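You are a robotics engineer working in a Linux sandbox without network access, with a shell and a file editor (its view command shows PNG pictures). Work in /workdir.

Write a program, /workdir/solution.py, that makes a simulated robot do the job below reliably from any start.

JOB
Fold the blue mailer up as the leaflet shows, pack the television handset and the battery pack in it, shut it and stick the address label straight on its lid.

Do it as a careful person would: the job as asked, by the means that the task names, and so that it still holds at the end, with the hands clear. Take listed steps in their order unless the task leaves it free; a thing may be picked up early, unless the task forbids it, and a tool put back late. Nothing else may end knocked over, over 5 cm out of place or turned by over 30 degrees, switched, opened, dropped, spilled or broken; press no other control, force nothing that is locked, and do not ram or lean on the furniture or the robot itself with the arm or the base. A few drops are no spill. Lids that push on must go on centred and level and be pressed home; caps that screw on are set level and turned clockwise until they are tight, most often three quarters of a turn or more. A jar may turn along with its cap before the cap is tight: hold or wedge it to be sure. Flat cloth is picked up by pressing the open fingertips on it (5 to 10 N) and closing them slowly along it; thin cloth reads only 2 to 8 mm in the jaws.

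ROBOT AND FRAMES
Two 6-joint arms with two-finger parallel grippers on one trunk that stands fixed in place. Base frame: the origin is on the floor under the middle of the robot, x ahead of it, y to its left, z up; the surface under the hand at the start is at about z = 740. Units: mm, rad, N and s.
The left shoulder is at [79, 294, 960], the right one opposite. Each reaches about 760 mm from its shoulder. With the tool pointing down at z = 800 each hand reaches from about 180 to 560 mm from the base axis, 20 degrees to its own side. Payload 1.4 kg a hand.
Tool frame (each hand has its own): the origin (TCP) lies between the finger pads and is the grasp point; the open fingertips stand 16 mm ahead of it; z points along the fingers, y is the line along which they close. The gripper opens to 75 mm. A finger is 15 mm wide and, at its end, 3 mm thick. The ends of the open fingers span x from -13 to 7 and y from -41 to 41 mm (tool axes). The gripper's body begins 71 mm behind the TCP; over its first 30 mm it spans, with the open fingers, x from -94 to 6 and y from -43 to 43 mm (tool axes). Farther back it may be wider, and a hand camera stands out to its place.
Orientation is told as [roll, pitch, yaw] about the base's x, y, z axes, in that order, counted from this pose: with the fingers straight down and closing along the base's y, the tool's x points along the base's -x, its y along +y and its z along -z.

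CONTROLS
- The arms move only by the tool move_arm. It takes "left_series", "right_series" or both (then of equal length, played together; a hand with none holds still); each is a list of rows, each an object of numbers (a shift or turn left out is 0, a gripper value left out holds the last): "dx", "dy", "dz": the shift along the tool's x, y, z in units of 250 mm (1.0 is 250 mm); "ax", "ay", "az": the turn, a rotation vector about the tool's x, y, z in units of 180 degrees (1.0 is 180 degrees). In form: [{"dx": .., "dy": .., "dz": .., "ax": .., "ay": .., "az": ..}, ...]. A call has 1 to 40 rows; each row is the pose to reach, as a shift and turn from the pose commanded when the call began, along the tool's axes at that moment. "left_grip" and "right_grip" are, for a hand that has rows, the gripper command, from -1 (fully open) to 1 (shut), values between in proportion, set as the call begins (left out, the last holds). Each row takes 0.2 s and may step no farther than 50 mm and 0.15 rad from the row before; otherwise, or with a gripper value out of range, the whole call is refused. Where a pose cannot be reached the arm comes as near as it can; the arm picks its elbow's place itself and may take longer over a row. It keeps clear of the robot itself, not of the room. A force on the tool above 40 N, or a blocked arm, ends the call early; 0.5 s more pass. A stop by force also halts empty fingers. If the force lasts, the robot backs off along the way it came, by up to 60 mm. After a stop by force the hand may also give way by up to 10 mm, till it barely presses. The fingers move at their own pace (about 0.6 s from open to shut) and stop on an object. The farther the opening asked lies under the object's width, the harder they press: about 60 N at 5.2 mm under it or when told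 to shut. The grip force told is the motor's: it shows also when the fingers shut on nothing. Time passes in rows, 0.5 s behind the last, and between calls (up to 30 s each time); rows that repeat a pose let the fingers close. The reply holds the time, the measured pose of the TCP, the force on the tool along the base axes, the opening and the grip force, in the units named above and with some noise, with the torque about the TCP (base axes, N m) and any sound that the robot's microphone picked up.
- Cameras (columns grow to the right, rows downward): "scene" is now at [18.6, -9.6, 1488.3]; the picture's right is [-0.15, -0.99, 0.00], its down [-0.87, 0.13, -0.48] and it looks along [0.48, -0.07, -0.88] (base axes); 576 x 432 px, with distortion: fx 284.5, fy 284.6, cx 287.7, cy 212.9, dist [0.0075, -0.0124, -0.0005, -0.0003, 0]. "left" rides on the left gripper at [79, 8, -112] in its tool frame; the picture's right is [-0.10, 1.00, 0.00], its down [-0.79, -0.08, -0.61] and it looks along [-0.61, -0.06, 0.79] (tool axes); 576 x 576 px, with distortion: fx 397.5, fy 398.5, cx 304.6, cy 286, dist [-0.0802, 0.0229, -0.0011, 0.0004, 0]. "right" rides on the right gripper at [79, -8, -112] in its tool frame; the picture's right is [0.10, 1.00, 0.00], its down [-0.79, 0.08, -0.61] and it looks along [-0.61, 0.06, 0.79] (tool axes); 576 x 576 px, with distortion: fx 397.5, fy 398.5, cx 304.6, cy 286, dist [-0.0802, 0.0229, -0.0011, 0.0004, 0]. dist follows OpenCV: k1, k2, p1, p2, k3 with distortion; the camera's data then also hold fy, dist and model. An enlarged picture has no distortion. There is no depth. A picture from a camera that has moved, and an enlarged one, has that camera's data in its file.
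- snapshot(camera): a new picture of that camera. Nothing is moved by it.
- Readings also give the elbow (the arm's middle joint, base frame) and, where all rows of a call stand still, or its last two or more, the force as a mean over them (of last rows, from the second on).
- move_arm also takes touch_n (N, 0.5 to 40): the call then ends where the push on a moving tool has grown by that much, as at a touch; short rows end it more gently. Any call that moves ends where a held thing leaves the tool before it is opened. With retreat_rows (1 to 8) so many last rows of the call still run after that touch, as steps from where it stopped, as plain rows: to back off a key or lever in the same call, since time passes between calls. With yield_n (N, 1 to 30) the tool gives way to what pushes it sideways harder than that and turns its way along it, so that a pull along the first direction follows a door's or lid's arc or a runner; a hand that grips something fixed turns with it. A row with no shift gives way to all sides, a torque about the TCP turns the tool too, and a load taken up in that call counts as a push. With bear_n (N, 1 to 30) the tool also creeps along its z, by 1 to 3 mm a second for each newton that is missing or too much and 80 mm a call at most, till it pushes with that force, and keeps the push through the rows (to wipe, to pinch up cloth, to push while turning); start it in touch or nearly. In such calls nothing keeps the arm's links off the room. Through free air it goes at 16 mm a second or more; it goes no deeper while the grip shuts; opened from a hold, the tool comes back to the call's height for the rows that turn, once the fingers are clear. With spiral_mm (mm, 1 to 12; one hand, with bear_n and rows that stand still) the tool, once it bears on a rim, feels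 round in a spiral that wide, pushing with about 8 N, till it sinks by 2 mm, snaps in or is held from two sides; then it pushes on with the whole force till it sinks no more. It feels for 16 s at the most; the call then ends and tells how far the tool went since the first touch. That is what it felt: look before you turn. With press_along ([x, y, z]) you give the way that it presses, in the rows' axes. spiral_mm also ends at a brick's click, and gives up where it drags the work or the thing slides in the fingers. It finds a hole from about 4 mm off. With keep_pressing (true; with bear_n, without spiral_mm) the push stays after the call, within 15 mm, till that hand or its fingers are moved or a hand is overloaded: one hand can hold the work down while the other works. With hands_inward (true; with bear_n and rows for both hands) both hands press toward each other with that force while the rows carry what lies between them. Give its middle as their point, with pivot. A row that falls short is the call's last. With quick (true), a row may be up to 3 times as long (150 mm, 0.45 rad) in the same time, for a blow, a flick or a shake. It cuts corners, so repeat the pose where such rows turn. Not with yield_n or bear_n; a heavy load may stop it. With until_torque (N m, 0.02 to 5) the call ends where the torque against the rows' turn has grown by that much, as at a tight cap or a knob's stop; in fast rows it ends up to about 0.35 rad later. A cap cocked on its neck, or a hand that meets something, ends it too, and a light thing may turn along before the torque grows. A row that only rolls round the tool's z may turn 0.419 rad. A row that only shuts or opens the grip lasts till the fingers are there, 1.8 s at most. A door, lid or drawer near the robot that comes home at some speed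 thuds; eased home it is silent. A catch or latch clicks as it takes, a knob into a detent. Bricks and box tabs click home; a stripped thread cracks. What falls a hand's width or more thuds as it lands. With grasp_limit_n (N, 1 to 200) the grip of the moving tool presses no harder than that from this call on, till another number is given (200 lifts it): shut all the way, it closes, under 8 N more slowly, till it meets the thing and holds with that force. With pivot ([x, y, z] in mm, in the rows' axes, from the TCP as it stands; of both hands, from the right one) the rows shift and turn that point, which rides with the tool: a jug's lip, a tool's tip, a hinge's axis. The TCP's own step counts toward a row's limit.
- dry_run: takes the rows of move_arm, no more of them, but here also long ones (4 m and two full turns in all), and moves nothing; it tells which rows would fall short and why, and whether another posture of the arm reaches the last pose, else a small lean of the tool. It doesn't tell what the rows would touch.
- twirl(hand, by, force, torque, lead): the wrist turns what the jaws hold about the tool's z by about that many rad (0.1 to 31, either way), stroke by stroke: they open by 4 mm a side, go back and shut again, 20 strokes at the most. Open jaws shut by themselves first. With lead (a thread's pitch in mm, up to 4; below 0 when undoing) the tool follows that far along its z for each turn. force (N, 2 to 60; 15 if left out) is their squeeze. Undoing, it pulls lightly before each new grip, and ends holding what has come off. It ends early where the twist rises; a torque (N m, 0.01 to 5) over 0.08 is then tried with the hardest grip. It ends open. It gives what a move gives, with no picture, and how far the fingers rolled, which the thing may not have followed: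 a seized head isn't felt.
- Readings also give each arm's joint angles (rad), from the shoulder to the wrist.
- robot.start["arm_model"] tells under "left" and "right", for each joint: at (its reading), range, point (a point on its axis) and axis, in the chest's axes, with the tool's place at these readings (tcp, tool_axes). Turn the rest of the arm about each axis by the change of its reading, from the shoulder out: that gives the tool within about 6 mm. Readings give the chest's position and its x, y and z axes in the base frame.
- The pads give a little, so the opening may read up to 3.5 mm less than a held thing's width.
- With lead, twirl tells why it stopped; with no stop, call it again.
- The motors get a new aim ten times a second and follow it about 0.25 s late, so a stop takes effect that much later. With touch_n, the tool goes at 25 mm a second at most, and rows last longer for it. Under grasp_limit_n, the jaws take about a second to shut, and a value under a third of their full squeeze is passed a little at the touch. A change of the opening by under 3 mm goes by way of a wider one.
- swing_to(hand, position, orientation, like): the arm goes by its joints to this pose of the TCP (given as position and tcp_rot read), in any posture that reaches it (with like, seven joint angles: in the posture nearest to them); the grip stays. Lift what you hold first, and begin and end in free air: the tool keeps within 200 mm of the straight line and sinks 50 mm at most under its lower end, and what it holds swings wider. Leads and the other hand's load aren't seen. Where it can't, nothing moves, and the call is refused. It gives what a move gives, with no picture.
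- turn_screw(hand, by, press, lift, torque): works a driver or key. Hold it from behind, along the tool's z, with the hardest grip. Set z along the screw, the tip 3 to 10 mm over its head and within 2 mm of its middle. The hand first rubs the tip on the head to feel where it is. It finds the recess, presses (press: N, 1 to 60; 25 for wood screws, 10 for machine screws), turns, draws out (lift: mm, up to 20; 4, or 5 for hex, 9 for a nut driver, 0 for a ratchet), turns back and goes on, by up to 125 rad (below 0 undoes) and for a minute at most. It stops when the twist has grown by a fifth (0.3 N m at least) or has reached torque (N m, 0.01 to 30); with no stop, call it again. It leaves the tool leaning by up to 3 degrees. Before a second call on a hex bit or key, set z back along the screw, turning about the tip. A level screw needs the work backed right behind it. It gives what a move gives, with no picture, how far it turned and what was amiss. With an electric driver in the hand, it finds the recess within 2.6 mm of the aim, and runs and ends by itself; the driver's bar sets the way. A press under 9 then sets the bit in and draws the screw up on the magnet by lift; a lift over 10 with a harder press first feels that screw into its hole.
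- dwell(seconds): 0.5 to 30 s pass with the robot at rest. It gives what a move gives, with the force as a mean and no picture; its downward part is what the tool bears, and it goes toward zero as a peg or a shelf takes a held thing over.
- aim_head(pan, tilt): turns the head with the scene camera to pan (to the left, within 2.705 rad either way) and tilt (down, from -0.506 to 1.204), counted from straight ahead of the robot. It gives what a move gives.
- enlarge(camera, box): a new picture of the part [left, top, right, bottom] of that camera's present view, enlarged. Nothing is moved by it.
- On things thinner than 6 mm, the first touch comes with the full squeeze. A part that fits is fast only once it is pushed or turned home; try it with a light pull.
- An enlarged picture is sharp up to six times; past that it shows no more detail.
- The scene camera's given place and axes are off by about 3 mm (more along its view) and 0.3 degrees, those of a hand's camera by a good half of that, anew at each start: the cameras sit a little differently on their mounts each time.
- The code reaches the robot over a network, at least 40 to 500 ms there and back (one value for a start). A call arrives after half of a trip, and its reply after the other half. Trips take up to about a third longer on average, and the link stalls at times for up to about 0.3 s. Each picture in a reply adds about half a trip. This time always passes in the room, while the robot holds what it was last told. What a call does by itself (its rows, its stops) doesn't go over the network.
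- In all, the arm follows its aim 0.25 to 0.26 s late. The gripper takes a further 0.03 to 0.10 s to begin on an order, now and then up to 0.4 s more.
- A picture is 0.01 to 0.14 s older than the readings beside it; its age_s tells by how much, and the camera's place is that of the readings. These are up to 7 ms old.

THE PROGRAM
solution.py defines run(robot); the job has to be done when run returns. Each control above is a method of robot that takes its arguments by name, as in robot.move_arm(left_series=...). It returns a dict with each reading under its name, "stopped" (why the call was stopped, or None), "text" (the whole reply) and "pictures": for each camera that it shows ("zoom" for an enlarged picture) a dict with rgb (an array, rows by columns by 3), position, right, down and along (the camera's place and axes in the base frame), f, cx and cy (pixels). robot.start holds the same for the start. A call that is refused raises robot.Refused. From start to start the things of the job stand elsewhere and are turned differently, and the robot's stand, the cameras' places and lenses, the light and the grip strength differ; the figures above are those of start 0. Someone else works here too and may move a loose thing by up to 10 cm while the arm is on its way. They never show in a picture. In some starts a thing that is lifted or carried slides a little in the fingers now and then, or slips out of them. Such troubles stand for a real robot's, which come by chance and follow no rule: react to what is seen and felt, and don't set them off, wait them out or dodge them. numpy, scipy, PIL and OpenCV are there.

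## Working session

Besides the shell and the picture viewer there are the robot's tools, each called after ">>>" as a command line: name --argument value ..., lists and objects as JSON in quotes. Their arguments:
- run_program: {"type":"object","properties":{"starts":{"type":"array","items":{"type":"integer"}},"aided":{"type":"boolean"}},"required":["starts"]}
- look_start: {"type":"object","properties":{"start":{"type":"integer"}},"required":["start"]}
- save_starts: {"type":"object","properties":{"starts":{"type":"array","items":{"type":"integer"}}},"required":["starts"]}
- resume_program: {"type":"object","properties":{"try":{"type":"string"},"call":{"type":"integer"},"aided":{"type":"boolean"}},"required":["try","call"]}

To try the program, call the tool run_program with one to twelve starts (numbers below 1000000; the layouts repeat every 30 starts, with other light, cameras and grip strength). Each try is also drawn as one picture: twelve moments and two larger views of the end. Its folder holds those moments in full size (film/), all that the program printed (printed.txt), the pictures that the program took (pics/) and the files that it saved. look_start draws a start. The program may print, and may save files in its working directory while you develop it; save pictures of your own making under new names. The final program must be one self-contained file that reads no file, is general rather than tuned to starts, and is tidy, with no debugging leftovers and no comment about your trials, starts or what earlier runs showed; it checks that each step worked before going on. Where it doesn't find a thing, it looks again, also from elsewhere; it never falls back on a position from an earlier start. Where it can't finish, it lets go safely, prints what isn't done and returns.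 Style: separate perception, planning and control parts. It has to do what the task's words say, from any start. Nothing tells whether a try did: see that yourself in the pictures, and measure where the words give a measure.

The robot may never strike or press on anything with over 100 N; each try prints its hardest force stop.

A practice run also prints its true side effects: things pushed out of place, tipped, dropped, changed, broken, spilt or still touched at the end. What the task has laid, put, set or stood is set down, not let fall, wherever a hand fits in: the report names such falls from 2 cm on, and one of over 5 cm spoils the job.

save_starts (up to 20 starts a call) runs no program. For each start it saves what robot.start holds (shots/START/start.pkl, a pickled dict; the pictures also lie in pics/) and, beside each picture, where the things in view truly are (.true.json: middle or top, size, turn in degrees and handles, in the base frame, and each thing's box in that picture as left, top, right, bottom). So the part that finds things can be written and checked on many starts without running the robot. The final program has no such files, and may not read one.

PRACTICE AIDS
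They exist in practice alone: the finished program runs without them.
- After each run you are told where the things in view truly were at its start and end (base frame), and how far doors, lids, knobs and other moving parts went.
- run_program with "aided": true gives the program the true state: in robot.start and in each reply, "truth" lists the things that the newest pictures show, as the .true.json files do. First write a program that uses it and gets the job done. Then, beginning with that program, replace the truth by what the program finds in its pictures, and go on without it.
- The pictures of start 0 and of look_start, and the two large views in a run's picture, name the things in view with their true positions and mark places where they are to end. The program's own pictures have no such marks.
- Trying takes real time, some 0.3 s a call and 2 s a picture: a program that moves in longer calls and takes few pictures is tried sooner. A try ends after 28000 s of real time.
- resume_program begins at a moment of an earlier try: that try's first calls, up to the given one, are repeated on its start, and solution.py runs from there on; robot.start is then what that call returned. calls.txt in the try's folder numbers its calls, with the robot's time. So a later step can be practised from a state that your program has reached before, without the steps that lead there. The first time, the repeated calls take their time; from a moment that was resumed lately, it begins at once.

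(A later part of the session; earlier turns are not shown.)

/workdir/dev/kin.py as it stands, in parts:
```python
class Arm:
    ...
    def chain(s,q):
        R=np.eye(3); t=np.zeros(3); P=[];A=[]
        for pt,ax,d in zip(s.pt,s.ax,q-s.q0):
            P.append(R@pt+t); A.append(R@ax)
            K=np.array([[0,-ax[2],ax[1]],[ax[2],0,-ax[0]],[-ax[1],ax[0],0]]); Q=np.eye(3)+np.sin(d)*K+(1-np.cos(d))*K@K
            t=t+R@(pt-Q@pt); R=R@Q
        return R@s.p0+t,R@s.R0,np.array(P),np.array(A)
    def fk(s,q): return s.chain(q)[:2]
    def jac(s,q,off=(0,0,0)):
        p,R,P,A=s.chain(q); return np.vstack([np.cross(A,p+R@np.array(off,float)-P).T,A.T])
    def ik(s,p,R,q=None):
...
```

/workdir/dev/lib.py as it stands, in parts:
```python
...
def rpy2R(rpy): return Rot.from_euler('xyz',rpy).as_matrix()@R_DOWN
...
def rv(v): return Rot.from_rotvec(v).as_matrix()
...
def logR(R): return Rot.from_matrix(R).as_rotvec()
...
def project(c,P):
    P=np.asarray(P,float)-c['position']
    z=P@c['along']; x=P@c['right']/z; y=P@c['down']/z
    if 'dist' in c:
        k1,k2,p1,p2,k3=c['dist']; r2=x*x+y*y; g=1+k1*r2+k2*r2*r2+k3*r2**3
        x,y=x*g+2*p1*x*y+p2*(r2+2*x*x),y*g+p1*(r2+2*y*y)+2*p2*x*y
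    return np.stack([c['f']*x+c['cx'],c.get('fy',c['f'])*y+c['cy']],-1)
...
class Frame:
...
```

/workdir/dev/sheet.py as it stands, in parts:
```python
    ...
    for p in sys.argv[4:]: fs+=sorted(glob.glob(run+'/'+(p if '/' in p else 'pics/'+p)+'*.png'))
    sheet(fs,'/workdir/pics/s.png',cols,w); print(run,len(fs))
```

>>> run_program --starts '[2,7]' --aided true

```text
start 2: the program ran to its end; ended at 146 s after 120 calls; force stops 0; side effects: none; picture: runs/008_start2/film.png
truly, at the start (base frame, mm): blue mailer middle [455.0, -18.0, 741.0], turned -78.0 degrees; television handset middle [390.0, 417.0, 749.0], turned -121.0 degrees; blue mailer inside top [459.0, -17.0, 743.0], turned -78.0 degrees; battery pack middle [581.0, 280.0, 748.0], turned 14.0 degrees; address label middle [475.0, -355.0, 815.0], turned -59.0 degrees; blue mailer front wall middle [373.0, -36.0, 741.0], turned to 0.0 degrees (shut 90.0, open 0.0); blue mailer right front ear middle [399.0, -152.0, 741.0], turned to -0.0 degrees (shut 90.0, open 0.0); blue mailer right outer wall middle [483.0, -144.0, 741.0], turned to -0.0 degrees (shut 90.0, open 0.0); blue mailer left front ear middle [349.0, 80.0, 741.0], turned to -0.0 degrees (shut 90.0, open 0.0); blue mailer right wall top middle [490.0, -177.0, 741.0], turned to 0.0 degrees (shut 90.0, open 0.0); blue mailer left inner wall middle [414.0, 174.0, 741.0], turned to 0.0 degrees (shut 90.0, open 0.0); blue mailer left wall top middle [421.0, 141.0, 741.0], turned to 0.0 degrees (shut 90.0, open 0.0); blue mailer left outer wall middle [428.0, 108.0, 741.0], turned to -0.0 degrees (shut 90.0, open 0.0); blue mailer right inner wall middle [497.0, -210.0, 741.0], turned to 0.0 degrees (shut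 90.0, open 0.0); blue mailer back wall middle [538.0, 0.0, 741.0], turned to -0.0 degrees (shut 90.0, open 0.0); blue mailer right back ear middle [562.0, -116.0, 741.0], turned to 0.0 degrees (shut 90.0, open 0.0)
truly, at the end (base frame, mm): blue mailer middle [455.0, -18.0, 741.0], turned -78.0 degrees; television handset middle [390.0, 417.0, 749.0], turned -121.0 degrees; blue mailer inside top [459.0, -17.0, 743.0], turned -78.0 degrees; battery pack middle [581.0, 280.0, 748.0], turned 14.0 degrees; address label middle [475.0, -355.0, 815.0], turned -59.0 degrees; blue mailer left inner wall middle [413.0, 174.0, 742.0], turned to -0.0 degrees (shut 90.0, open 0.0); label feeder middle [510.0, -335.0, 777.0], turned -59.0 degrees; blue mailer right front ear middle [399.0, -151.0, 742.0], turned to 0.0 degrees (shut 90.0, open 0.0); blue mailer left wall top middle [421.0, 141.0, 742.0], turned to -0.0 degrees (shut 90.0, open 0.0); blue mailer left front ear middle [349.0, 81.0, 742.0], turned to 0.0 degrees (shut 90.0, open 0.0); blue mailer right inner wall middle [497.0, -209.0, 742.0], turned to -0.0 degrees (shut 90.0, open 0.0); blue mailer left outer wall middle [428.0, 108.0, 742.0], turned to 0.0 degrees (shut 90.0, open 0.0); blue mailer right wall top middle [490.0, -177.0, 742.0], turned to -0.0 degrees (shut 90.0, open 0.0); blue mailer right outer wall middle [483.0, -144.0, 742.0], turned to 0.2 degrees (shut 90.0, open 0.0); blue mailer front wall middle [373.0, -36.0, 742.0], turned to 0.0 degrees (shut 90.0, open 0.0); blue mailer left back ear middle [511.0, 116.0, 742.0], turned to 0.0 degrees (shut 90.0, open 0.0)
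truly, parts that move: blue mailer front wall turns from 90 (shut) to 0 (open) degrees: 0 at the start, 0 to 0 on the way, 0 at the end; blue mailer right front ear turns from 90 (shut) to 0 (open) degrees: -0 at the start, -0 to -0 on the way, 0 at the end; blue mailer right outer wall turns from 90 (shut) to 0 (open) degrees: -0 at the start, -0 to 0.2 on the way, 0.2 at the end; blue mailer left front ear turns from 90 (shut) to 0 (open) degrees: -0 at the start, -0 to -0 on the way, 0 at the end; blue mailer right wall top turns from 90 (shut) to 0 (open) degrees: 0 at the start, 0 to 0 on the way, -0 at the end; blue mailer left inner wall turns from 90 (shut) to 0 (open) degrees: 0 at the start, 0 to 0 on the way, -0 at the end; blue mailer left wall top turns from 90 (shut) to 0 (open) degrees: 0 at the start, 0 to 0 on the way, -0 at the end; blue mailer left outer wall turns from 90 (shut) to 0 (open) degrees: -0 at the start, -0 to -0 on the way, 0 at the end
[38] t=49.2 F0 | r [ 483.9 -108.4  765.8] e[ 22.7 -61.1   8.8] r[ -1.6   8.2 -33.9] F[-9.2 -3.9  0.8] g0.2
[40] t=50.7 F5 | r [ 485.9 -107.6  760.7] e[ 28.4 -56.1  20.1] r[ -0.5   6.8 -33.9] F[4.7 2.3 4.1] g0.2
[42] t=52.2 F10 | r [ 485.2 -107.1  760.2] e[ 32.  -51.1  35.9] r[  0.4   5.5 -33.9] F[5.7 0.8 9.1] g0.2
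[44] t=53.7 F20 | r [ 483.9 -107.6  758.8] e[ 40.7 -41.7  66.4] r[  2.4   3.  -34.1] F[ 6.6 -0.1 17.7] g0.2
[46] t=55.4 F5 | r [ 486.  -106.9  761. ] e[ 28.5 -55.4  20.4] r[ -0.5   6.7 -34.1] F[-1.1 -1.   2.6] g0.2
[51] t=60.1 F0 | r [ 494.1 -107.3  770.3] e[ 32.9 -60.   13.3] r[ -1.5   6.3 -33.9] F[1.1 0.2 1. ] g0.2
[53] t=61.6 F5 | r [ 486.1 -108.6  758.3] e[ 32.4 -50.5  21.2] r[  0.5   5.5 -34. ] F[0.3 0.  3.3] g0.2
[55] t=63.1 F10 | r [ 485.6 -109.1  757.1] e[ 40.4 -39.7  38.9] r[  3.2   3.3 -34.4] F[-0.7 -1.9  6.7] g0.2
[57] t=64.8 F20 | r [ 484.3 -110.1  755.5] e[ 58.2 -16.5  72.3] r[  8.7  -1.1 -35.4] F[-1.7 -3.9 17.1] g0.2
[59] t=66.4 F5 | r [ 486.1 -108.5  758.2] e[ 32.4 -50.4  21.1] r[  0.5   5.6 -34.1] F[-0.4 -1.1  3.6] g0.2
[97] t=126.3 F0 | l [451.    8.5 765.3] e[ 2.2 -2.8  8.3] r[-0.  -1.  -0.7] F[ 0.2 -0.9  2.1] g0.4
[99] t=127.8 F5 | l [449.6  10.  758.7] e[ 4.3 -6.1 18.8] r[-1.1 -1.4 -0.6] F[ 1.3 -0.5  4.8] g0.4
[101] t=129.3 F10 | l [449.7  10.3 758. ] e[  8.5 -11.   35. ] r[-2.7 -2.  -0.5] F[-3.1  2.3  9.3] g0.4
[103] t=130.8 F20 | l [448.9  10.7 756.7] e[ 17.3 -21.9  66.9] r[-5.4 -3.5 -0.3] F[-3.2  3.7 18.4] g0.4
[105] t=132.4 F5 | l [450.    9.9 758.8] e[ 4.7 -6.2 18.9] r[-1.6 -1.1 -0.4] F[-4.   3.1  5.5] g0.4
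[110] t=137.2 F0 | l [453.5   8.4 765.2] e[ 4.7 -2.9  8.2] r[-0.1 -1.   0.2] F[ 1.1 -1.6  1.4] g0.4
[112] t=138.7 F5 | l [448.   14.2 752.5] e[ 7.3 -9.1 16.3] r[-2.3 -1.2  0.2] F[0.1 0.9 4.4] g0.4
[114] t=140.2 F10 | l [447.9  14.9 751.1] e[ 16.1 -21.   34.6] r[-5.8 -2.6  0.2] F[-0.5 -0.3  8. ] g0.4
[116] t=141.9 F20 | l [447.1  15.8 749.2] e[ 35.6 -47.1  68.7] r[-13.2  -5.1   0.9] F[ 1.9 -1.1 20.2] g0.4
[118] t=143.6 F5 | l [448.   14.3 752.2] e[ 7.3 -9.  16. ] r[-2.7 -1.2  0.1] F[-1.6  0.5  4. ] g0.4

start 7: the program ran to its end; ended at 146 s after 120 calls; force stops 0; side effects: none; picture: runs/008_start7/film.png
truly, at the start (base frame, mm): blue mailer middle [387.0, -64.0, 741.0], turned -100.0 degrees; television handset middle [358.0, 300.0, 749.0], turned 136.0 degrees; blue mailer inside top [391.0, -65.0, 743.0], turned -100.0 degrees; battery pack middle [279.0, 124.0, 748.0], turned 176.0 degrees; address label middle [358.0, -464.0, 815.0], turned -115.0 degrees; blue mailer right front ear middle [285.0, -167.0, 741.0], turned to -0.0 degrees (shut 90.0, open 0.0); blue mailer right outer wall middle [365.0, -191.0, 741.0], turned to -0.0 degrees (shut 90.0, open 0.0); blue mailer front wall middle [304.0, -50.0, 741.0], turned to 0.0 degrees (shut 90.0, open 0.0); blue mailer right wall top middle [359.0, -225.0, 741.0], turned to 0.0 degrees (shut 90.0, open 0.0); blue mailer right inner wall middle [353.0, -257.0, 741.0], turned to 0.0 degrees (shut 90.0, open 0.0); blue mailer right back ear middle [448.0, -196.0, 741.0], turned to 0.0 degrees (shut 90.0, open 0.0); blue mailer left front ear middle [326.0, 67.0, 741.0], turned to -0.0 degrees (shut 90.0, open 0.0); blue mailer back wall middle [470.0, -79.0, 741.0], turned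 to -0.0 degrees (shut 90.0, open 0.0); blue mailer left outer wall middle [409.0, 63.0, 741.0], turned to -0.0 degrees (shut 90.0, open 0.0); blue mailer left wall top middle [415.0, 96.0, 741.0], turned to 0.0 degrees (shut 90.0, open 0.0); blue mailer left inner wall middle [421.0, 129.0, 741.0], turned to 0.0 degrees (shut 90.0, open 0.0)
truly, at the end (base frame, mm): blue mailer middle [386.0, -64.0, 741.0], turned -100.0 degrees; television handset middle [358.0, 300.0, 749.0], turned 136.0 degrees; blue mailer inside top [390.0, -65.0, 743.0], turned -100.0 degrees; battery pack middle [279.0, 124.0, 748.0], turned 176.0 degrees; address label middle [358.0, -464.0, 815.0], turned -115.0 degrees; blue mailer right inner wall middle [352.0, -257.0, 742.0], turned to -0.0 degrees (shut 90.0, open 0.0); blue mailer right wall top middle [358.0, -225.0, 742.0], turned to -0.0 degrees (shut 90.0, open 0.0); blue mailer right front ear middle [284.0, -167.0, 742.0], turned to 0.0 degrees (shut 90.0, open 0.0); label feeder middle [395.0, -482.0, 777.0], turned -115.0 degrees; blue mailer right outer wall middle [364.0, -191.0, 742.0], turned to 0.0 degrees (shut 90.0, open 0.0); blue mailer right back ear middle [447.0, -196.0, 742.0], turned to 0.0 degrees (shut 90.0, open 0.0); blue mailer left inner wall middle [420.0, 129.0, 742.0], turned to -0.0 degrees (shut 90.0, open 0.0); blue mailer left front ear middle [325.0, 67.0, 742.0], turned to 0.0 degrees (shut 90.0, open 0.0); blue mailer front wall middle [303.0, -50.0, 742.0], turned to 0.0 degrees (shut 90.0, open 0.0); blue mailer left wall top middle [414.0, 96.0, 742.0], turned to -0.0 degrees (shut 90.0, open 0.0); blue mailer right lid wing middle [532.0, -201.0, 742.0], turned to 0.0 degrees (shut 90.0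, open 0.0)
truly, parts that move: blue mailer right front ear turns from 90 (shut) to 0 (open) degrees: -0 at the start, -0 to -0 on the way, 0 at the end; blue mailer right outer wall turns from 90 (shut) to 0 (open) degrees: -0 at the start, -0 to -0 on the way, 0 at the end; blue mailer front wall turns from 90 (shut) to 0 (open) degrees: 0 at the start, 0 to 0 on the way, 0 at the end; blue mailer right wall top turns from 90 (shut) to 0 (open) degrees: 0 at the start, 0 to 0 on the way, -0 at the end; blue mailer right inner wall turns from 90 (shut) to 0 (open) degrees: 0 at the start, 0 to 0 on the way, -0 at the end; blue mailer right back ear turns from 90 (shut) to 0 (open) degrees: 0 at the start, 0 to 0 on the way, 0 at the end; blue mailer left front ear turns from 90 (shut) to 0 (open) degrees: -0 at the start, -0 to -0 on the way, 0 at the end; blue mailer back wall turns from 90 (shut) to 0 (open) degrees: -0 at the start, -0 to -0 on the way, 0 at the end
[38] t=51.4 F0 | r [385.8 -90.6 763. ] e[4.  2.9 6. ] r[ 0.8 -0.5 -0.4] F[0.4 0.  2.1] g0.0
[40] t=52.9 F5 | r [384.8 -92.1 758.7] e[ 5.8  5.1 12.6] r[ 1.3 -0.8 -0.4] F[1.4 0.6 6.2] g0.0
[42] t=54.3 F10 | r [384.5 -92.1 757.9] e[ 8.6  8.9 22.5] r[ 2.2 -1.2 -0.4] F[-0.1 -0.8 10.1] g0.0
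[44] t=55.8 F20 | r [384.  -92.3 756.8] e[15.  16.7 42.4] r[ 4.  -2.1 -0.4] F[-1.2 -1.5 19.2] g0.0
[46] t=57.2 F5 | r [384.4 -92.  758.8] e[ 5.4  5.2 12.7] r[ 1.3 -1.  -0.3] F[3.3 0.  6.6] g0.0
[51] t=61.9 F0 | r [384.4 -92.2 762.1] e[2.6 1.3 5.1] r[-0.3 -0.9 -0.2] F[-1.9 -0.9  1.8] g0.0
[53] t=63.4 F5 | r [382.9 -94.2 757.7] e[ 6.9  9.1 14.8] r[ 2.5 -1.1 -0.1] F[-1.1  0.8  4.7] g0.0
[55] t=64.9 F10 | r [382.9 -95.1 756.1] e[13.2 18.3 26.5] r[ 5.5 -2.  -0.1] F[ 0.1  1.9 10.2] g0.0
[57] t=66.3 F20 | r [382.1 -95.6 754.5] e[26.3 39.2 49.3] r[11.8 -3.3 -0.6] F[ 1.5  1.8 18.6] g0.0
[59] t=68.0 F5 | r [382.8 -94.5 757.3] e[ 6.8  8.8 14.4] r[ 2.8 -1.2  0.2] F[-1.8 -0.7  4.9] g0.0
[97] t=126.7 F0 | l [393.5 -36.7 765.2] e[ 1.3 -2.2  8.2] r[-0.5 -1.1 -0.7] F[ 0.3 -1.   0.8] g0.1
[99] t=128.1 F5 | l [392.4 -34.6 759.4] e[ 3.2 -6.  18.7] r[-1.5 -1.2 -0.6] F[-0.7  0.1  5.2] g0.1
[101] t=129.6 F10 | l [392.4 -34.  758.8] e[  6.6 -11.7  34.1] r[-2.9 -1.6 -0.5] F[-3.7  3.1 10.3] g0.1
[103] t=131.1 F20 | l [392.4 -33.2 757.8] e[ 14.7 -24.7  64.4] r[-5.7 -2.5 -0.5] F[ 1.  -1.6 20.2] g0.1
[105] t=132.7 F5 | l [392.5 -34.9 759.6] e[ 3.3 -6.3 18.9] r[-1.3 -0.9 -0.6] F[-3.9  1.9  5.5] g0.1
[110] t=137.4 F0 | l [392.7 -35.6 763.6] e[ 0.5 -1.1  6.6] r[ 0.1 -0.8  0. ] F[ 0.1 -0.6  1.8] g0.1
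[112] t=138.9 F5 | l [391.2 -32.6 757.2] e[  7.1 -12.2  20.5] r[-3.2 -1.6 -0.2] F[-2.1 -0.5  5.4] g0.1
[114] t=140.3 F10 | l [391.4 -31.4 756. ] e[ 16.3 -25.8  38.4] r[-7.1 -2.9 -0.2] F[-0.8  0.   9.4] g0.1
[116] t=142.0 F20 | l [391.1 -29.8 753.9] e[ 36.3 -56.1  70.3] r[-15.   -5.4   0.3] F[-1.6  1.3 20.4] g0.1
[118] t=143.7 F5 | l [390.6 -33.1 757. ] e[  6.5 -12.7  20.3] r[-3.4 -1.6 -0.2] F[-1.1  1.2  5.6] g0.1
```

```bash
cd /workdir; cat > dev/a1.py <<'EOF'
exec(open('/workdir/dev/lib.py').read()); exec(open('/workdir/dev/kin.py').read())
np.set_printoptions(precision=2,suppress=True,linewidth=200)
K=np.array([80,80,80,10,10,10.])*1000
for s in(2,7):
    D=pickle.load(open(f'/workdir/runs/008_start{s}/log.pkl','rb'))
    print(s,{h:np.array(D['model'][h]['range'])[[0,1,3,4,5,6]].ravel() for h in D['model']})
    for i,L in enumerate(D['log']):
        h=L['h']; A=Arm(D['model'][h]); r=L['r']; q=np.array(r[h+'_joint angles'])[A.k]
        p,R=A.fk(q); pm=np.array(r[h+'_position']); Rm=rpy2R(r[h+'_tcp_rot'])
        qc,e=A.ik(*L['cmd'],q); qm,_=A.ik(pm,Rm,q)
        tau=A.jac(q).T@np.r_[r[h+'_wrist_force'],np.array(r[h+'_torque'])*1000]
        if L['tag']=='free' and (s==2 or i<8): print(i,h[0],'fk',(p-pm).round(1),'q',q,'tau',(qm-qc)*K/1000,tau/1000)
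EOF
python3 dev/a1.py
```

```text
2 {'left': array([-2.58,  3.02, -1.54,  2.06,  0.03,  3.05, -1.54,  1.54,  0.03,  3.11, -2.06,  2.06]), 'right': array([-2.58,  3.02, -1.54,  2.06,  0.03,  3.05, -1.54,  1.54,  0.03,  3.11, -2.06,  2.06])}Traceback (most recent call last):
  File "/workdir/dev/a1.py", line 8, in <module>
    h=L['h']; A=Arm(D['model'][h]); r=L['r']; q=np.array(r[h+'_joint angles'])[A.k]
                                                         ~^^^^^^^^^^^^^^^^^^^
KeyError: 'right_joint angles'
```

```bash
cd /workdir; python3 - <<'EOF'
import pickle
D=pickle.load(open('/workdir/runs/008_start2/log.pkl','rb'))
print(D['log'][0]['r'].keys())
EOF
```

```text
dict_keys(['stopped', 'taken', 'truth', 'pictures'])
```

```bash
cd /workdir; cat > dev/blank.py <<'EOF'
def _half():
    notch=[(10.3*np.sin(a),-114.5+10.3*np.cos(a)) for a in np.radians([0,30,60,90])]
    ear=[(95,112.3),(119.5,110.5),(144.2,97),(144.2,59.5),(141.5,56.8),(95,56.8)]
    side=[(98.3,55),(159.3,55),(159.3,52),(224.5,48.3),(224.5,39),(227.3,36.5),(227.3,19.5),(224.5,17)]
    wing=[(87,117.3),(97,119.5),(107,124.5),(117,133),(126,143.5),(133,153.5),(138.5,163),(138.5,194),(87,211.5)]
    flap=[(87,220),(82,220)]+[(62+20*np.cos(a),253.3+20*np.sin(a)) for a in np.radians([0,22.5,45,67.5,90])]
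    m=lambda L:[(u,-v) for u,v in L]
    return notch+[(95,-114.5)]+m(ear)+m(side)+side[::-1]+ear[::-1]+[(95,115.2),(87,115.2)]+wing+flap
HALF=_half(); OUTLINE=np.array(HALF+[(-u,v) for u,v in HALF[::-1]][:-1])
def edge_samples(poly,step=6,minlen=9):
    P=[];N=[]
    for a,b in zip(poly,np.roll(poly,-1,0)):
        L=np.linalg.norm(b-a)
        if L<minlen: continue
        n=max(1,int(L/step)); t=(b-a)/L
        for k in range(n):
            p=a+(b-a)*(k+.5)/n; nn=np.array([t[1],-t[0]])
            if cv2.pointPolygonTest(poly.astype(np.float32),tuple(map(float,p+5*nn)),False)<0: P.append(p);N.append(nn)
    return np.array(P),np.array(N)
def blueness(rgb):
    f=cv2.GaussianBlur(rgb.astype(np.float32),(0,0),0.8); return (f[...,2]-f[...,0])/(f.sum(2)+20)
def moved(c,x,about):
    Q=rv(x[3:]); d=dict(c); d['position']=about+x[:3]+Q@(c['position']-about)
    for k in('right','down','along'): d[k]=Q@c[k]
    return d
EOF
cat > dev/a2.py <<'EOF'
for f in('lib','kin','blank'): exec(open(f'/workdir/dev/{f}.py').read())
from scipy.optimize import least_squares
from PIL import Image
P2,N2=edge_samples(OUTLINE)
def fit(c,M,tcp):
    B=blueness(c['rgb']); g=c['rgb'].astype(np.float32).sum(2)
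    P=np.array([M.p(u,v,2.2) for u,v in P2]); Pn=np.array([M.p(u,v,2.2) for u,v in P2+N2])
    x=np.zeros(6); H,W=B.shape
    for rad in(45,30,16,8,4,3):
        cc=moved(c,x,tcp); q=project(cc,P); n=project(cc,Pn)-q; n/=np.linalg.norm(n,axis=1)[:,None]
        d=(P-cc['position']); ok=(d@cc['along']>0.65*np.linalg.norm(d,axis=1))&(q>4).all(1)&(q<W-5).all(1)&(q[:,1]<390)
        t=np.arange(-rad-4,rad+4.1,0.5); S=(q[:,None]+t[None,:,None]*n[:,None]).astype(np.float32)
        v=cv2.remap(B,S[...,0],S[...,1],cv2.INTER_LINEAR,borderMode=cv2.BORDER_REPLICATE); br=cv2.remap(g,S[...,0],S[...,1],cv2.INTER_LINEAR)
        sc=(v[:,6:-10]-v[:,10:-6])*(v[:,:-16]>0.15)*(br[:,16:]>190)*(v[:,16:]<0.1); k=sc.argmax(1); i=np.arange(len(k))
        ok&=sc[i,k]>0.05; tq=q+t[8:-8][k][:,None]*n
        if ok.sum()<15: return None
        f=lambda x:np.r_[((project(moved(c,x,tcp),P[ok])-tq[ok])*n[ok]).sum(1),x[:3]/20,x[3:]/0.15]
        r=least_squares(f,x,loss='soft_l1' if rad>10 else 'cauchy',f_scale=max(0.7,rad/8),x_scale=[1,1,1,.005,.005,.005]); x=r.x
    res=f(x)[:-6]; cov=np.linalg.inv(r.jac.T@r.jac)
    return x,ok.sum(),np.median(abs(res)),np.sqrt(np.diag(cov))
out={}
for s in(2,7):
    D=pickle.load(open(f'/workdir/runs/008_start{s}/log.pkl','rb')); st=pickle.load(open(f'/workdir/shots/{s}/start.pkl','rb'))
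    M=Frame(D['m']['centre'],D['m']['yaw']); ims=[]
    for i,L in enumerate(D['log']):
        h=L['h']; A=Arm(D['model'][h]); c=L['r']['pictures'][h]; c0=st['pictures'][h]
        C=lambda c:np.array([c['right'],c['down'],c['along']]).T
        R0=rpy2R(st[h+'_tcp_rot']); R=C(c)@C(c0).T@R0; U,_,V=np.linalg.svd(R); R=U@V
        p=c['position']-R@R0.T@(c0['position']-st[h+'_position']); q,_=A.ik(p,R,A.ik(*L['cmd'])[0])
        o=fit(c,M,p)
        if o is None: print(i,'none'); continue
        x=o[0]; out[s,i]=dict(h=h,q=q,p=p,R=R,x=x,sd=o[3],tag=L['tag'],cmd=L['cmd'],model=D['model'][h],med=o[2])
        if s==7 or i<17: print(s,i,h[0],L['tag'],'q',np.degrees(q).round().astype(int),'e',(p-L['cmd'][0]).round().astype(int),'| dp',x[:3],'dr',np.degrees(x[3:]),o[1],round(o[2],2),o[3][:3].max().round(1))
        im=c['rgb'].copy(); cc=moved(c,x,p)
        for u in project(cc,np.array([M.p(u,v,2.2) for u,v in P2])):
            if abs(u).max()<2000: cv2.circle(im,tuple(u.round().astype(int)),2,(255,255,0),-1)
        ims.append(cv2.resize(im,(288,288),interpolation=cv2.INTER_AREA))
Image.fromarray(np.vstack([np.hstack(ims[k:k+5]) for k in(0,28)])).save('/workdir/pics/s.png')
pickle.dump(out,open('/workdir/dev/cal.pkl','wb'))
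EOF
python3 dev/a2.py
```

```text
2 0 r free q [ 27  45  63  61  79 -54] e [ 2 -3  4] | dp [4.6 9.7 1.5] dr [-0.9 -4.3  3.6] 114 0.27 0.9
2 1 r free q [ 15  48  65  71  53 -52] e [ 3 -1  5] | dp [ 2.5 10.4 -8.5] dr [ 0.1 -5.5  3.6] 74 0.19 3.0
2 2 r free q [ 5 57 56 61 47 36] e [-1  2 -2] | dp [ -2.6   3.  -11. ] dr [-1.5 -5.9  3.2] 99 0.32 1.3
2 3 r free q [13 81  8 88 52 -3] e [ 81 -62  47] | dp [9.7 5.9 0.6] dr [-0.3 -8.2  3.5] 106 0.3 1.3
2 4 r free q [  5  38  81  55  59 103] e [  82 -101   29] | dp [-7.9  5.2 -4.8] dr [-2.6 -4.8  3.8] 104 0.46 1.1
2 5 r free q [ 14  56  47  85  82 108] e [ 86 -97  38] | dp [-6.5  2.1 -2.8] dr [-1.1 -3.9  4.6] 84 0.42 1.7
2 6 r free q [12 62 39 88 83 80] e [-51 -99  43] | dp [-5.5  2.9 -4.7] dr [-1.4 -3.8  4.8] 70 0.44 1.6
2 7 r free q [ 23  47  62  77 119 117] e [ -48 -123   32] | dp [-3.7  4.7  2.8] dr [-1.5 -0.9  3.5] 47 0.4 2.2
2 8 r free q [ 23  47  62  77 119 117] e [ 32 -66  13] | dp [-3.7  5.2  2.7] dr [-1.4 -1.   3.6] 45 0.31 2.4
2 9 r free q [24 48 66 67 91 52] e [48 35 39] | dp [ 1.9  1.3 -1.3] dr [-1.1 -3.3  4. ] 76 0.16 1.3
2 10 r free q [ 13  80  13  88  91 100] e [  99 -152  -34] | dp [15.5  9.8 24.7] dr [-0.9 -8.4  4.7] 66 0.26 1.0
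2 11 r free q [13 76 19 88 91 90] e [ 89 -16 -55] | dp [-8.6  2.7 -3.2] dr [-2.1 -3.1  4.5] 56 0.35 1.0
2 12 r free q [ 12  60  55  73  91 117] e [   1 -127  -42] | dp [-28.2  -0.3 -16.6] dr [-1.9  0.3  5.1] 46 0.22 0.8
2 13 r free q [18 54 52 68 97 23] e [  8 -86 -25] | dp [2.4 1.7 0.9] dr [-2.  -2.6  3.8] 57 0.31 1.5
2 14 r free q [ 21  35  96  26  82 107] e [ 90 -16 -24] | dp [-3.8  1.4  0.4] dr [-2.5 -4.   3. ] 65 0.06 1.1
2 15 r free q [18 55 53 60 71 -9] e [ 64 -52 -19] | dp [ 5.2  5.4 -0.3] dr [-2.1 -4.3  3.1] 95 0.35 1.0
2 16 r free q [19 78 19 88 87 52] e [ 39 -57  11] | dp [5.4 6.  4.7] dr [-0.3 -5.2  4.7] 56 0.26 0.8
23 none
24 none
25 none
26 none
27 none
31 none
45 none
46 none
47 none
48 none
49 none
52 none
53 none
54 none
55 none
7 0 r free q [23 44 72 54 88 -4] e [-3 -3  5] | dp [-3.9 -3.5 -1.1] dr [-0.8  1.8 -6. ] 80 0.32 1.0
7 1 r free q [  7  23 116  27  54  -2] e [ 0  1 -4] | dp [-3.6 -1.  -2.1] dr [-0.1  4.4 -4.2] 87 0.39 1.1
7 2 r free q [ 33  46  68  73  81 -29] e [-2  1  3] | dp [ -6.5 -10.4  -2.7] dr [-1.2 -0.1 -6.6] 44 0.16 5.1
7 3 r free q [  4  51  71  55  51 -13] e [1 0 6] | dp [-4.9  0.5  1.4] dr [-1.2  4.6 -4.5] 101 0.29 0.7
7 4 r free q [ 20  50  74  66  90 -19] e [ 1  0 -6] | dp [-0.8 -6.2  5.8] dr [ 0.3  2.1 -4.8] 24 0.27 8.3
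7 5 r free q [ 28  30  96  39  67 -62] e [-1 -4 -3] | dp [-4.3 -9.4 -3.3] dr [-2.2  3.6 -5.6] 91 0.35 1.3
7 6 r free q [11 34 88 63 86 50] e [-1  2  1] | dp [3.  2.4 1.3] dr [-2.2  1.6 -5.5] 68 0.42 1.3
7 7 r free q [ 43  48  63  75 100 -24] e [-3 -2  3] | dp [-1.2 -6.2  0.3] dr [-1.8 -0.6 -5.9] 71 0.36 1.7
8 none
7 9 r free q [ 40  24 113  36 109  63] e [-1 -1  2] | dp [ 3.2 -3.5 -0.9] dr [-0.3 -0.2 -5.7] 97 0.41 0.7
7 10 r free q [16 41 84 58 89 10] e [-2  1  3] | dp [-0.1  0.8  2.6] dr [-1.6  1.6 -5.7] 60 0.41 1.0
7 11 r free q [24 40 80 73 99 30] e [-3 -1 -6] | dp [ 2.  -0.1  1.5] dr [-2.2 -0.3 -5.6] 67 0.47 1.6
7 12 r free q [ 24   7 124  21  77  -5] e [ 0  1 -1] | dp [-4.8 -4.6 -4.8] dr [ 0.5  3.1 -5. ] 150 0.44 0.6
7 13 r free q [ 19  28 104  29  52 -50] e [-1 -1  2] | dp [-5.1 -3.8 -6.6] dr [-1.   4.6 -4.1] 58 0.27 2.5
7 14 r free q [ 22  19 119  22  85 -44] e [-1 -2 -2] | dp [-6.5 -5.8 -6. ] dr [ 0.5  1.3 -5.8] 73 0.33 1.4
7 15 r free q [ 25  28 108  41  76  39] e [4 0 3] | dp [ 2.2 -1.2  1.5] dr [-3.   2.4 -6.2] 62 0.46 2.6
7 16 r free q [29 41 90 48 90 30] e [ 0 -1  1] | dp [ 1.2 -2.7  0.2] dr [-1.8  0.9 -6. ] 45 0.31 1.4
17 none
18 none
19 none
20 none
21 none
7 22 r free q [ 19  37 106  27  62  22] e [-1  0 -5] | dp [-3.2 -2.1 -2.5] dr [-1.   3.8 -5.5] 56 0.26 2.1
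23 none
24 none
25 none
26 none
27 none
7 28 l free q [52 48 58 65 95 49] e [0 0 4] | dp [  2.5 -10.2  -4.4] dr [-0.9 -3.6 -0.8] 109 0.24 0.7
7 29 l free q [ 29  42  78  65  58 -68] e [-2  1  2] | dp [ 7.3 -6.6 -4.8] dr [ 0.1 -2.9 -2.4] 64 0.28 6.7
7 30 l free q [ 30  31 104   7  70  24] e [ 0  2 -5] | dp [  1.2 -12.7   4.7] dr [ 1.6 -3.5  1.2] 55 0.38 2.2
7 31 l free q [ 33  32 109  10  64  22] e [6 0 5] | dp [  6.6 -10.4  -4.2] dr [-0.3 -3.6 -0.2] 22 0.36 9.4
7 32 l free q [ 41  52  67  77  83 -27] e [ 0 -1  1] | dp [  2.5 -10.2 -10.7] dr [-1.6 -3.2 -1.5] 35 0.22 8.3
7 33 l free q [ 52  50  74  48 111 -19] e [ 3 -2  4] | dp [  0.5 -12.8  -1.2] dr [-0.7 -3.3 -0.6] 62 0.22 2.4
7 34 l free q [ 45  23 100  38  92   6] e [ 1 -1 -3] | dp [  2.4 -12.9  -1.1] dr [-0.5 -3.8 -0.7] 157 0.25 0.6
7 35 l free q [47 43 79 45 85 52] e [1 3 3] | dp [ 3.5 -9.5 -2.1] dr [ 0.1 -3.8 -0.8] 62 0.3 2.1
7 36 l free q [ 45  34  98  27  87 -32] e [-2 -1 -4] | dp [  8.  -14.   -1.5] dr [-0.5 -2.4 -1.9] 43 0.2 6.2
7 37 l free q [35 31 94 50 73 59] e [ 0  0 -5] | dp [ 1.2 -9.1 -7.9] dr [ 0.1 -4.2 -1.1] 115 0.1 0.7
7 38 l free q [ 52  41  84  34 102 -15] e [ 2 -2  7] | dp [  1.6 -12.6   0.3] dr [-0.8 -3.3 -0.3] 93 0.21 0.7
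7 39 l free q [28 48 89 42 55 52] e [-2  0 -5] | dp [ -2.3  -8.7 -14.4] dr [-0.5 -4.3 -0.9] 77 0.24 1.8
7 40 l free q [24 51 64 71 65 51] e [-2 -2  4] | dp [ -1.7  -8.  -11. ] dr [ 0.8 -4.4 -1.4] 97 0.45 0.5
7 41 l free q [ 30  50  62  69  58 -10] e [ 0  3 -8] | dp [  2.4  -8.  -10.1] dr [ 0.3 -3.5 -1.1] 101 0.27 1.1
7 42 l free q [ 42  19 109  31 100  80] e [ 2 -1 -2] | dp [ 3.9 -7.7  0.5] dr [-0.2 -3.7 -0.2] 121 0.11 0.8
7 43 l free q [ 52  15 122   8  94 -42] e [ 2  1 -3] | dp [  2.  -12.2   3.1] dr [-1.2 -2.4  0.4] 78 0.31 5.5
7 44 l free q [42 61 52 66 90 41] e [-1  0  3] | dp [ 3.2 -8.9 -6.7] dr [-0.5 -3.2 -1.7] 48 0.33 2.0
45 none
46 none
47 none
48 none
49 none
7 50 l free q [34 47 87 29 66 38] e [-2  0 -5] | dp [ 3.3 -9.8 -6.6] dr [-0.3 -3.7 -0.9] 59 0.2 2.2
51 none
52 none
53 none
54 none
55 none
```

View /workdir/pics/s.png

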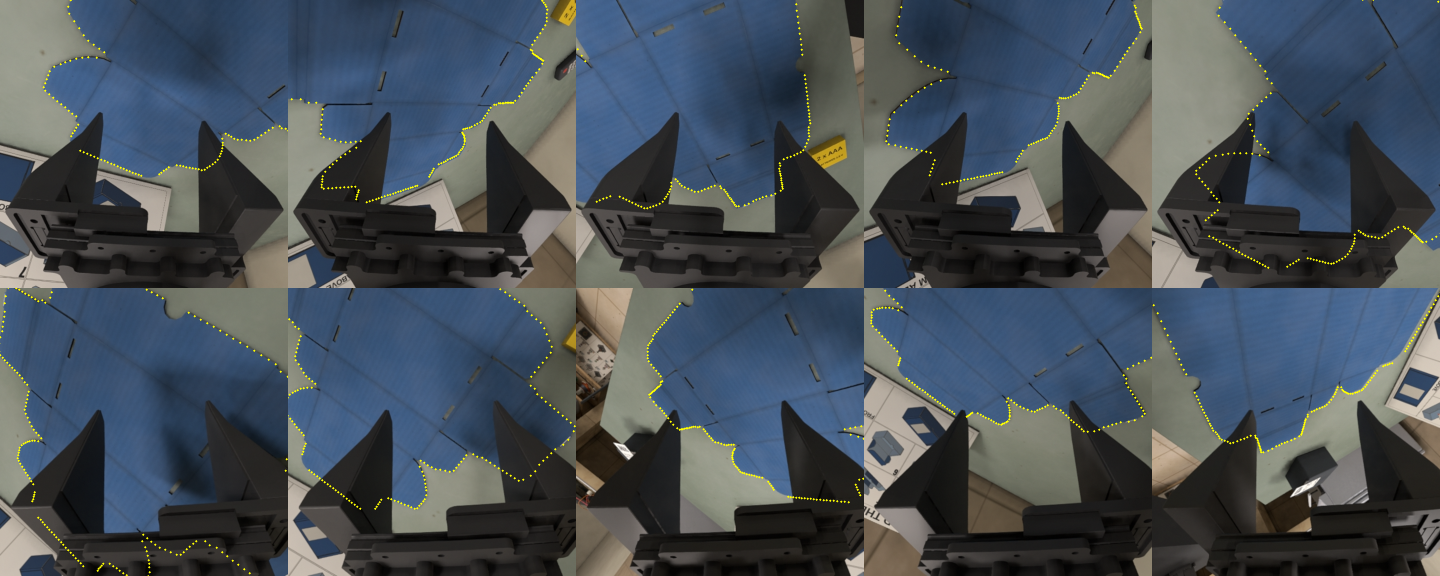

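```bash
cd /workdir; cat > dev/a3.py <<'EOF'
for f in('lib','kin','blank'): exec(open(f'/workdir/dev/{f}.py').read())
from scipy.optimize import least_squares
np.set_printoptions(precision=2,suppress=True,linewidth=200)
out=pickle.load(open('/workdir/dev/cal.pkl','rb'))
def grav(A,q):
    p,R,P,ax=A.chain(q); W=p+R@[-44,0,-110]
    pts=[(1.5,(P[1]+P[2])/2,1),(1.0,(P[2]+P[3])/2,2),(.45,P[4],3),(.4,P[5],4),(.7,W,5)]
    return np.array([sum(m*9.81*np.cross(c-P[j],[0,0,-1])@ax[j] for m,c,k in pts if k>=j) for j in range(6)])/1000
for s in(2,7):
  for h in('right','left'):
    S=[v for k,v in out.items() if k[0]==s and v['h']==h and v['tag']=='free' and v['sd'][:3].max()<3 and abs(v['x'][:3]).max()<20]
    A=Arm(S[0]['model']); G=np.array([grav(A,v['q']) for v in S]); 
    DQ=np.array([np.linalg.solve(A.jac(v['q']),v['x']) for v in S])
    print(s,h,len(S),'dq mean',np.degrees(DQ.mean(0)),'sd',np.degrees(DQ.std(0)),'G',G.mean(0),G.std(0))
    for name in('off','off+cam','off+cam+sag','all'):
        def f(x,raw=False):
            r=[]
            for v,g in zip(S,G):
                dq=x[:6].copy()
                if 'sag' in name or name=='all': dq+=g*np.r_[[x[12]]*3,[x[13]]*3]
                p,R=A.fk(v['q']+dq)
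                if name!='off': p=p+R@x[6:9]; R=R@rv(x[9:12])
                if name=='all': p=p+x[14:17]; R=rv(x[17:20])@R; p=p+np.cross(x[17:20],p-A.pt[0])
                e=np.r_[p-v['p']-v['x'][:3],logR(R@(rv(v['x'][3:])@v['R']).T)]
                r.append(e if raw else e/np.hypot(v['sd'],[1,1,1,.004,.004,.004]))
            if raw: return np.array(r)
            return np.r_[np.ravel(r),x[:6]/.1,x[6:9]/2,x[9:12]/.005,x[12:14]/.05,x[14:17]/2,x[17:20]/.01]
        x=least_squares(f,np.zeros(20),loss='soft_l1').x; e=f(x,True)
        print(f'   {name:12s} rms',np.sqrt((e[:,:3]**2).mean(0)),np.degrees(np.sqrt((e[:,3:]**2).mean(0))),'off',np.degrees(x[:6]),'cam',x[6:9],'sag',np.degrees(x[12:14]))
EOF
python3 dev/a3.py
```

```text
2 right 16 dq mean [ 1.36 -4.65  8.72 -7.02  2.34 -2.78] sd [ 0.23 10.   20.53 10.34  0.43  0.41] G [ 0.   11.97  5.19  0.24  0.08 -0.  ] [0.   0.99 0.19 0.25 0.18 0.  ]
   off          rms [9.75 3.41 3.69] [0.62 1.63 0.29] off [ 1.25 -2.16  3.82 -4.16  2.5  -3.06] cam [0. 0. 0.] sag [0. 0.]
   off+cam      rms [9.52 2.9  3.67] [0.6  1.64 0.24] off [ 1.45 -2.15  3.69 -4.02  2.33 -2.85] cam [-1.66 -2.02  0.55] sag [0. 0.]
   off+cam+sag  rms [9.49 2.84 4.08] [0.6  1.61 0.24] off [ 1.48 -3.44  3.21 -4.1   2.33 -2.82] cam [-2.05 -2.22  0.61] sag [0.11 0.01]
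   all          rms [7.45 2.37 4.11] [0.58 1.69 0.24] off [ 0.78  0.03 -0.07 -2.38  2.49 -3.57] cam [-2.45 -1.8   1.39] sag [-0.01  0.26]
2 left 14 dq mean [-0.68 -1.98  3.4  -3.04 -1.64  0.44] sd [0.34 1.26 2.46 1.5  0.6  0.38] G [ 0.   11.47  5.43  0.6   0.05 -0.  ] [0.   1.39 0.24 0.32 0.1  0.  ]
   off          rms [1.89 2.47 2.15] [0.62 0.45 0.21] off [-0.71 -1.49  2.47 -2.49 -1.76  0.48] cam [0. 0. 0.] sag [0. 0.]
   off+cam      rms [1.5  1.15 1.75] [0.61 0.46 0.21] off [-0.42 -1.61  2.79 -2.62 -1.85  0.76] cam [-2.21  2.98 -0.3 ] sag [0. 0.]
   off+cam+sag  rms [1.44 1.14 1.73] [0.57 0.5  0.21] off [-0.44 -1.94  2.63 -2.68 -1.88  0.73] cam [-2.19  2.99  0.34] sag [0.02 0.31]
   all          rms [1.31 1.19 1.45] [0.52 0.48 0.18] off [-0.35 -2.04  2.04 -2.49 -2.35  0.96] cam [-2.    3.05  0.54] sag [0.03 0.48]
7 right 15 dq mean [-0.32  0.81 -0.97  1.73  1.04  5.46] sd [0.27 0.44 1.15 1.05 0.4  0.42] G [0.   9.48 4.91 0.36 0.09 0.  ] [0.   1.46 0.31 0.3  0.15 0.  ]
   off          rms [1.99 2.05 2.09] [0.43 0.31 0.33] off [-0.39  0.54 -0.61  1.64  0.94  5.43] cam [0. 0. 0.] sag [0. 0.]
   off+cam      rms [1.82 1.93 2.11] [0.44 0.3  0.33] off [-0.54  0.61 -0.72  1.67  0.96  5.28] cam [ 0.61  1.31 -0.05] sag [0. 0.]
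   off+cam+sag  rms [1.64 1.89 1.84] [0.45 0.36 0.33] off [-0.54  1.25 -0.54  1.66  0.97  5.28] cam [0.72 1.29 0.11] sag [-0.06  0.18]
   all          rms [1.22 1.   1.69] [0.41 0.33 0.3 ] off [-0.24 -0.73  0.95  0.98  0.57  5.59] cam [ 1.6   0.59 -1.08] sag [0.04 0.25]
7 left 13 dq mean [ 1.67 -0.56  1.82 -4.35  2.5   0.43] sd [0.38 0.69 1.46 1.51 0.77 0.44] G [ 0.   10.79  5.21  0.48  0.07  0.  ] [0.   1.27 0.29 0.3  0.15 0.  ]
   off          rms [1.81 1.86 2.06] [0.64 0.38 0.39] off [ 1.61 -0.31  1.52 -4.2   2.5   0.26] cam [0. 0. 0.] sag [0. 0.]
   off+cam      rms [1.47 1.57 2.05] [0.65 0.34 0.4 ] off [ 1.66 -0.66  1.53 -3.72  2.63  0.27] cam [-0.6  -0.06  2.68] sag [0. 0.]
   off+cam+sag  rms [1.51 1.58 1.96] [0.65 0.29 0.39] off [ 1.67 -1.7   1.21 -3.73  2.6   0.29] cam [-0.82  0.13  3.84] sag [0.08 0.28]
   all          rms [1.17 1.4  1.85] [0.52 0.24 0.35] off [ 0.84 -1.04  0.65 -3.41  2.41 -0.48] cam [-1.35 -0.02  4.09] sag [0.06 0.23]
```

```bash
cd /workdir; cat > dev/a4.py <<'EOF'
for f in('lib','kin','blank'): exec(open(f'/workdir/dev/{f}.py').read())
np.set_printoptions(precision=2,suppress=True,linewidth=200)
K=np.array([80,80,80,10,10,10.])
for s,hh in((2,'left'),(7,'right'),(7,'left')):
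    D=pickle.load(open(f'/workdir/runs/008_start{s}/log.pkl','rb')); st=pickle.load(open(f'/workdir/shots/{s}/start.pkl','rb'))
    prev=None; T=[];S=[]
    for i,L in enumerate(D['log']):
        h=L['h']
        if h!=hh or L['tag']!='free' or i%28>16: continue
        A=Arm(D['model'][h]); c=L['r']['pictures'][h]; c0=st['pictures'][h]
        C=lambda c:np.array([c['right'],c['down'],c['along']]).T
        R0=rpy2R(st[h+'_tcp_rot']); R=C(c)@C(c0).T@R0; U,_,V=np.linalg.svd(R); R=U@V
        p=c['position']-R@R0.T@(c0['position']-st[h+'_position']); qc=A.ik(*L['cmd'])[0]; q,_=A.ik(p,R,qc)
        if prev is not None:
            a=logR(prev[1].T@L['cmd'][1]); qb=A.ik(prev[0]+.85*(L['cmd'][0]-prev[0]),prev[1]@rv(.85*a),qc)[0]
            T.append((qc-q)*K); S.append(np.clip((qc-qb)*K/np.array([.3,1,1,.1,.1,.1]),-1,1))
        prev=L['cmd']
    T=np.array(T);S=np.array(S); print(s,hh)
    for j in range(6):
        X=np.c_[S[:,j],np.ones(len(S))]; c=np.linalg.lstsq(X,T[:,j],rcond=None)[0]; print('  j',j,'fric,bias',c,'res',(T[:,j]-X@c).std().round(3), T[S[:,j]>.9,j],T[S[:,j]<-.9,j])
EOF
python3 dev/a4.py
```

```text
2 left
  j 0 fric,bias [ 0.37 -0.02] res 0.126 [0.32 0.28 0.4  0.14 0.23 0.57] [-0.26 -0.26 -0.29 -0.27 -0.52 -0.55 -0.38 -0.48 -0.45]
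  j 1 fric,bias [ 1.04 -0.18] res 0.524 [1.15 0.95 0.38 1.05 1.23 0.92 1.12 1.17 0.94] [-1.28 -1.26 -1.25 -1.4 ]
  j 2 fric,bias [ 0.8  -0.01] res 0.373 [ 1.09  1.3   0.77  0.47 -0.03  0.63  1.13] [-1.05 -0.7  -1.15 -1.07 -0.85 -0.54 -1.12 -0.21]
  j 3 fric,bias [ 0.06 -0.01] res 0.042 [ 0.01  0.02  0.09  0.09  0.04  0.03  0.07  0.02 -0.  ] [-0.13  0.02 -0.14 -0.05 -0.08 -0.03 -0.08]
  j 4 fric,bias [ 0.06 -0.01] res 0.031 [0.05 0.07 0.05 0.05 0.07 0.02 0.03] [-0.04 -0.04 -0.13 -0.09 -0.07 -0.05  0.01 -0.1 ]
  j 5 fric,bias [0.07 0.  ] res 0.029 [0.06 0.06 0.09 0.12 0.05 0.03 0.07] [-0.07 -0.03 -0.08 -0.06 -0.1  -0.09 -0.08]
7 right
  j 0 fric,bias [ 0.25 -0.03] res 0.173 [-0.11  0.14  0.27  0.11  0.45  0.14  0.28  0.4 ] [-0.39 -0.28 -0.47 -0.23 -0.41 -0.44 -0.02]
  j 1 fric,bias [1.09 0.09] res 0.551 [1.69 1.45 0.75 1.84 0.98 1.58 1.04 0.85] [-1.26 -0.4  -0.88 -0.55]
  j 2 fric,bias [ 0.86 -0.46] res 0.55 [ 0.83  0.07 -0.23  0.86  0.1   0.71] [-1.93 -0.78 -2.8  -0.84 -1.61 -0.8  -0.99 -0.94]
  j 3 fric,bias [0.09 0.02] res 0.047 [0.16 0.12 0.09 0.25 0.07 0.11 0.04 0.06 0.09] [-0.07 -0.04 -0.04 -0.09 -0.1  -0.07]
  j 4 fric,bias [ 0.07 -0.01] res 0.03 [0.06 0.03 0.03 0.1  0.09 0.01 0.07] [-0.07 -0.12 -0.1  -0.12 -0.03 -0.07 -0.07 -0.04]
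  j 5 fric,bias [0.07 0.  ] res 0.027 [0.09 0.08 0.11 0.08 0.03 0.1 ] [-0.07 -0.07 -0.11 -0.09 -0.03 -0.06 -0.02 -0.05]
7 left
  j 0 fric,bias [ 0.35 -0.04] res 0.089 [0.47 0.44 0.27 0.37 0.29 0.34 0.19 0.34 0.07] [-0.37 -0.42 -0.42 -0.45 -0.39 -0.37 -0.34]
  j 1 fric,bias [ 1.11 -0.03] res 0.346 [1.16 0.56 1.33 1.16 1.69] [-1.17 -1.37 -1.15 -1.12 -1.31 -1.42 -0.67 -1.28]
  j 2 fric,bias [ 1.01 -0.16] res 0.539 [0.61 0.42 1.23 1.2  0.59 0.29 2.18 1.   0.26 0.9 ] [-1.21 -0.28 -1.08 -1.14 -2.04]
  j 3 fric,bias [ 0.08 -0.01] res 0.058 [0.07 0.04 0.05 0.03 0.06 0.1  0.12] [-0.11 -0.07 -0.08 -0.03 -0.27 -0.13 -0.06]
  j 4 fric,bias [ 0.08 -0.  ] res 0.023 [0.11 0.06 0.1  0.06 0.08 0.07] [-0.09 -0.09 -0.08 -0.07 -0.03 -0.1  -0.09 -0.11 -0.12 -0.07]
  j 5 fric,bias [0.09 0.01] res 0.024 [0.13 0.09 0.1  0.08 0.11 0.08 0.1 ] [-0.06 -0.11 -0.07 -0.07 -0.12 -0.07]
```

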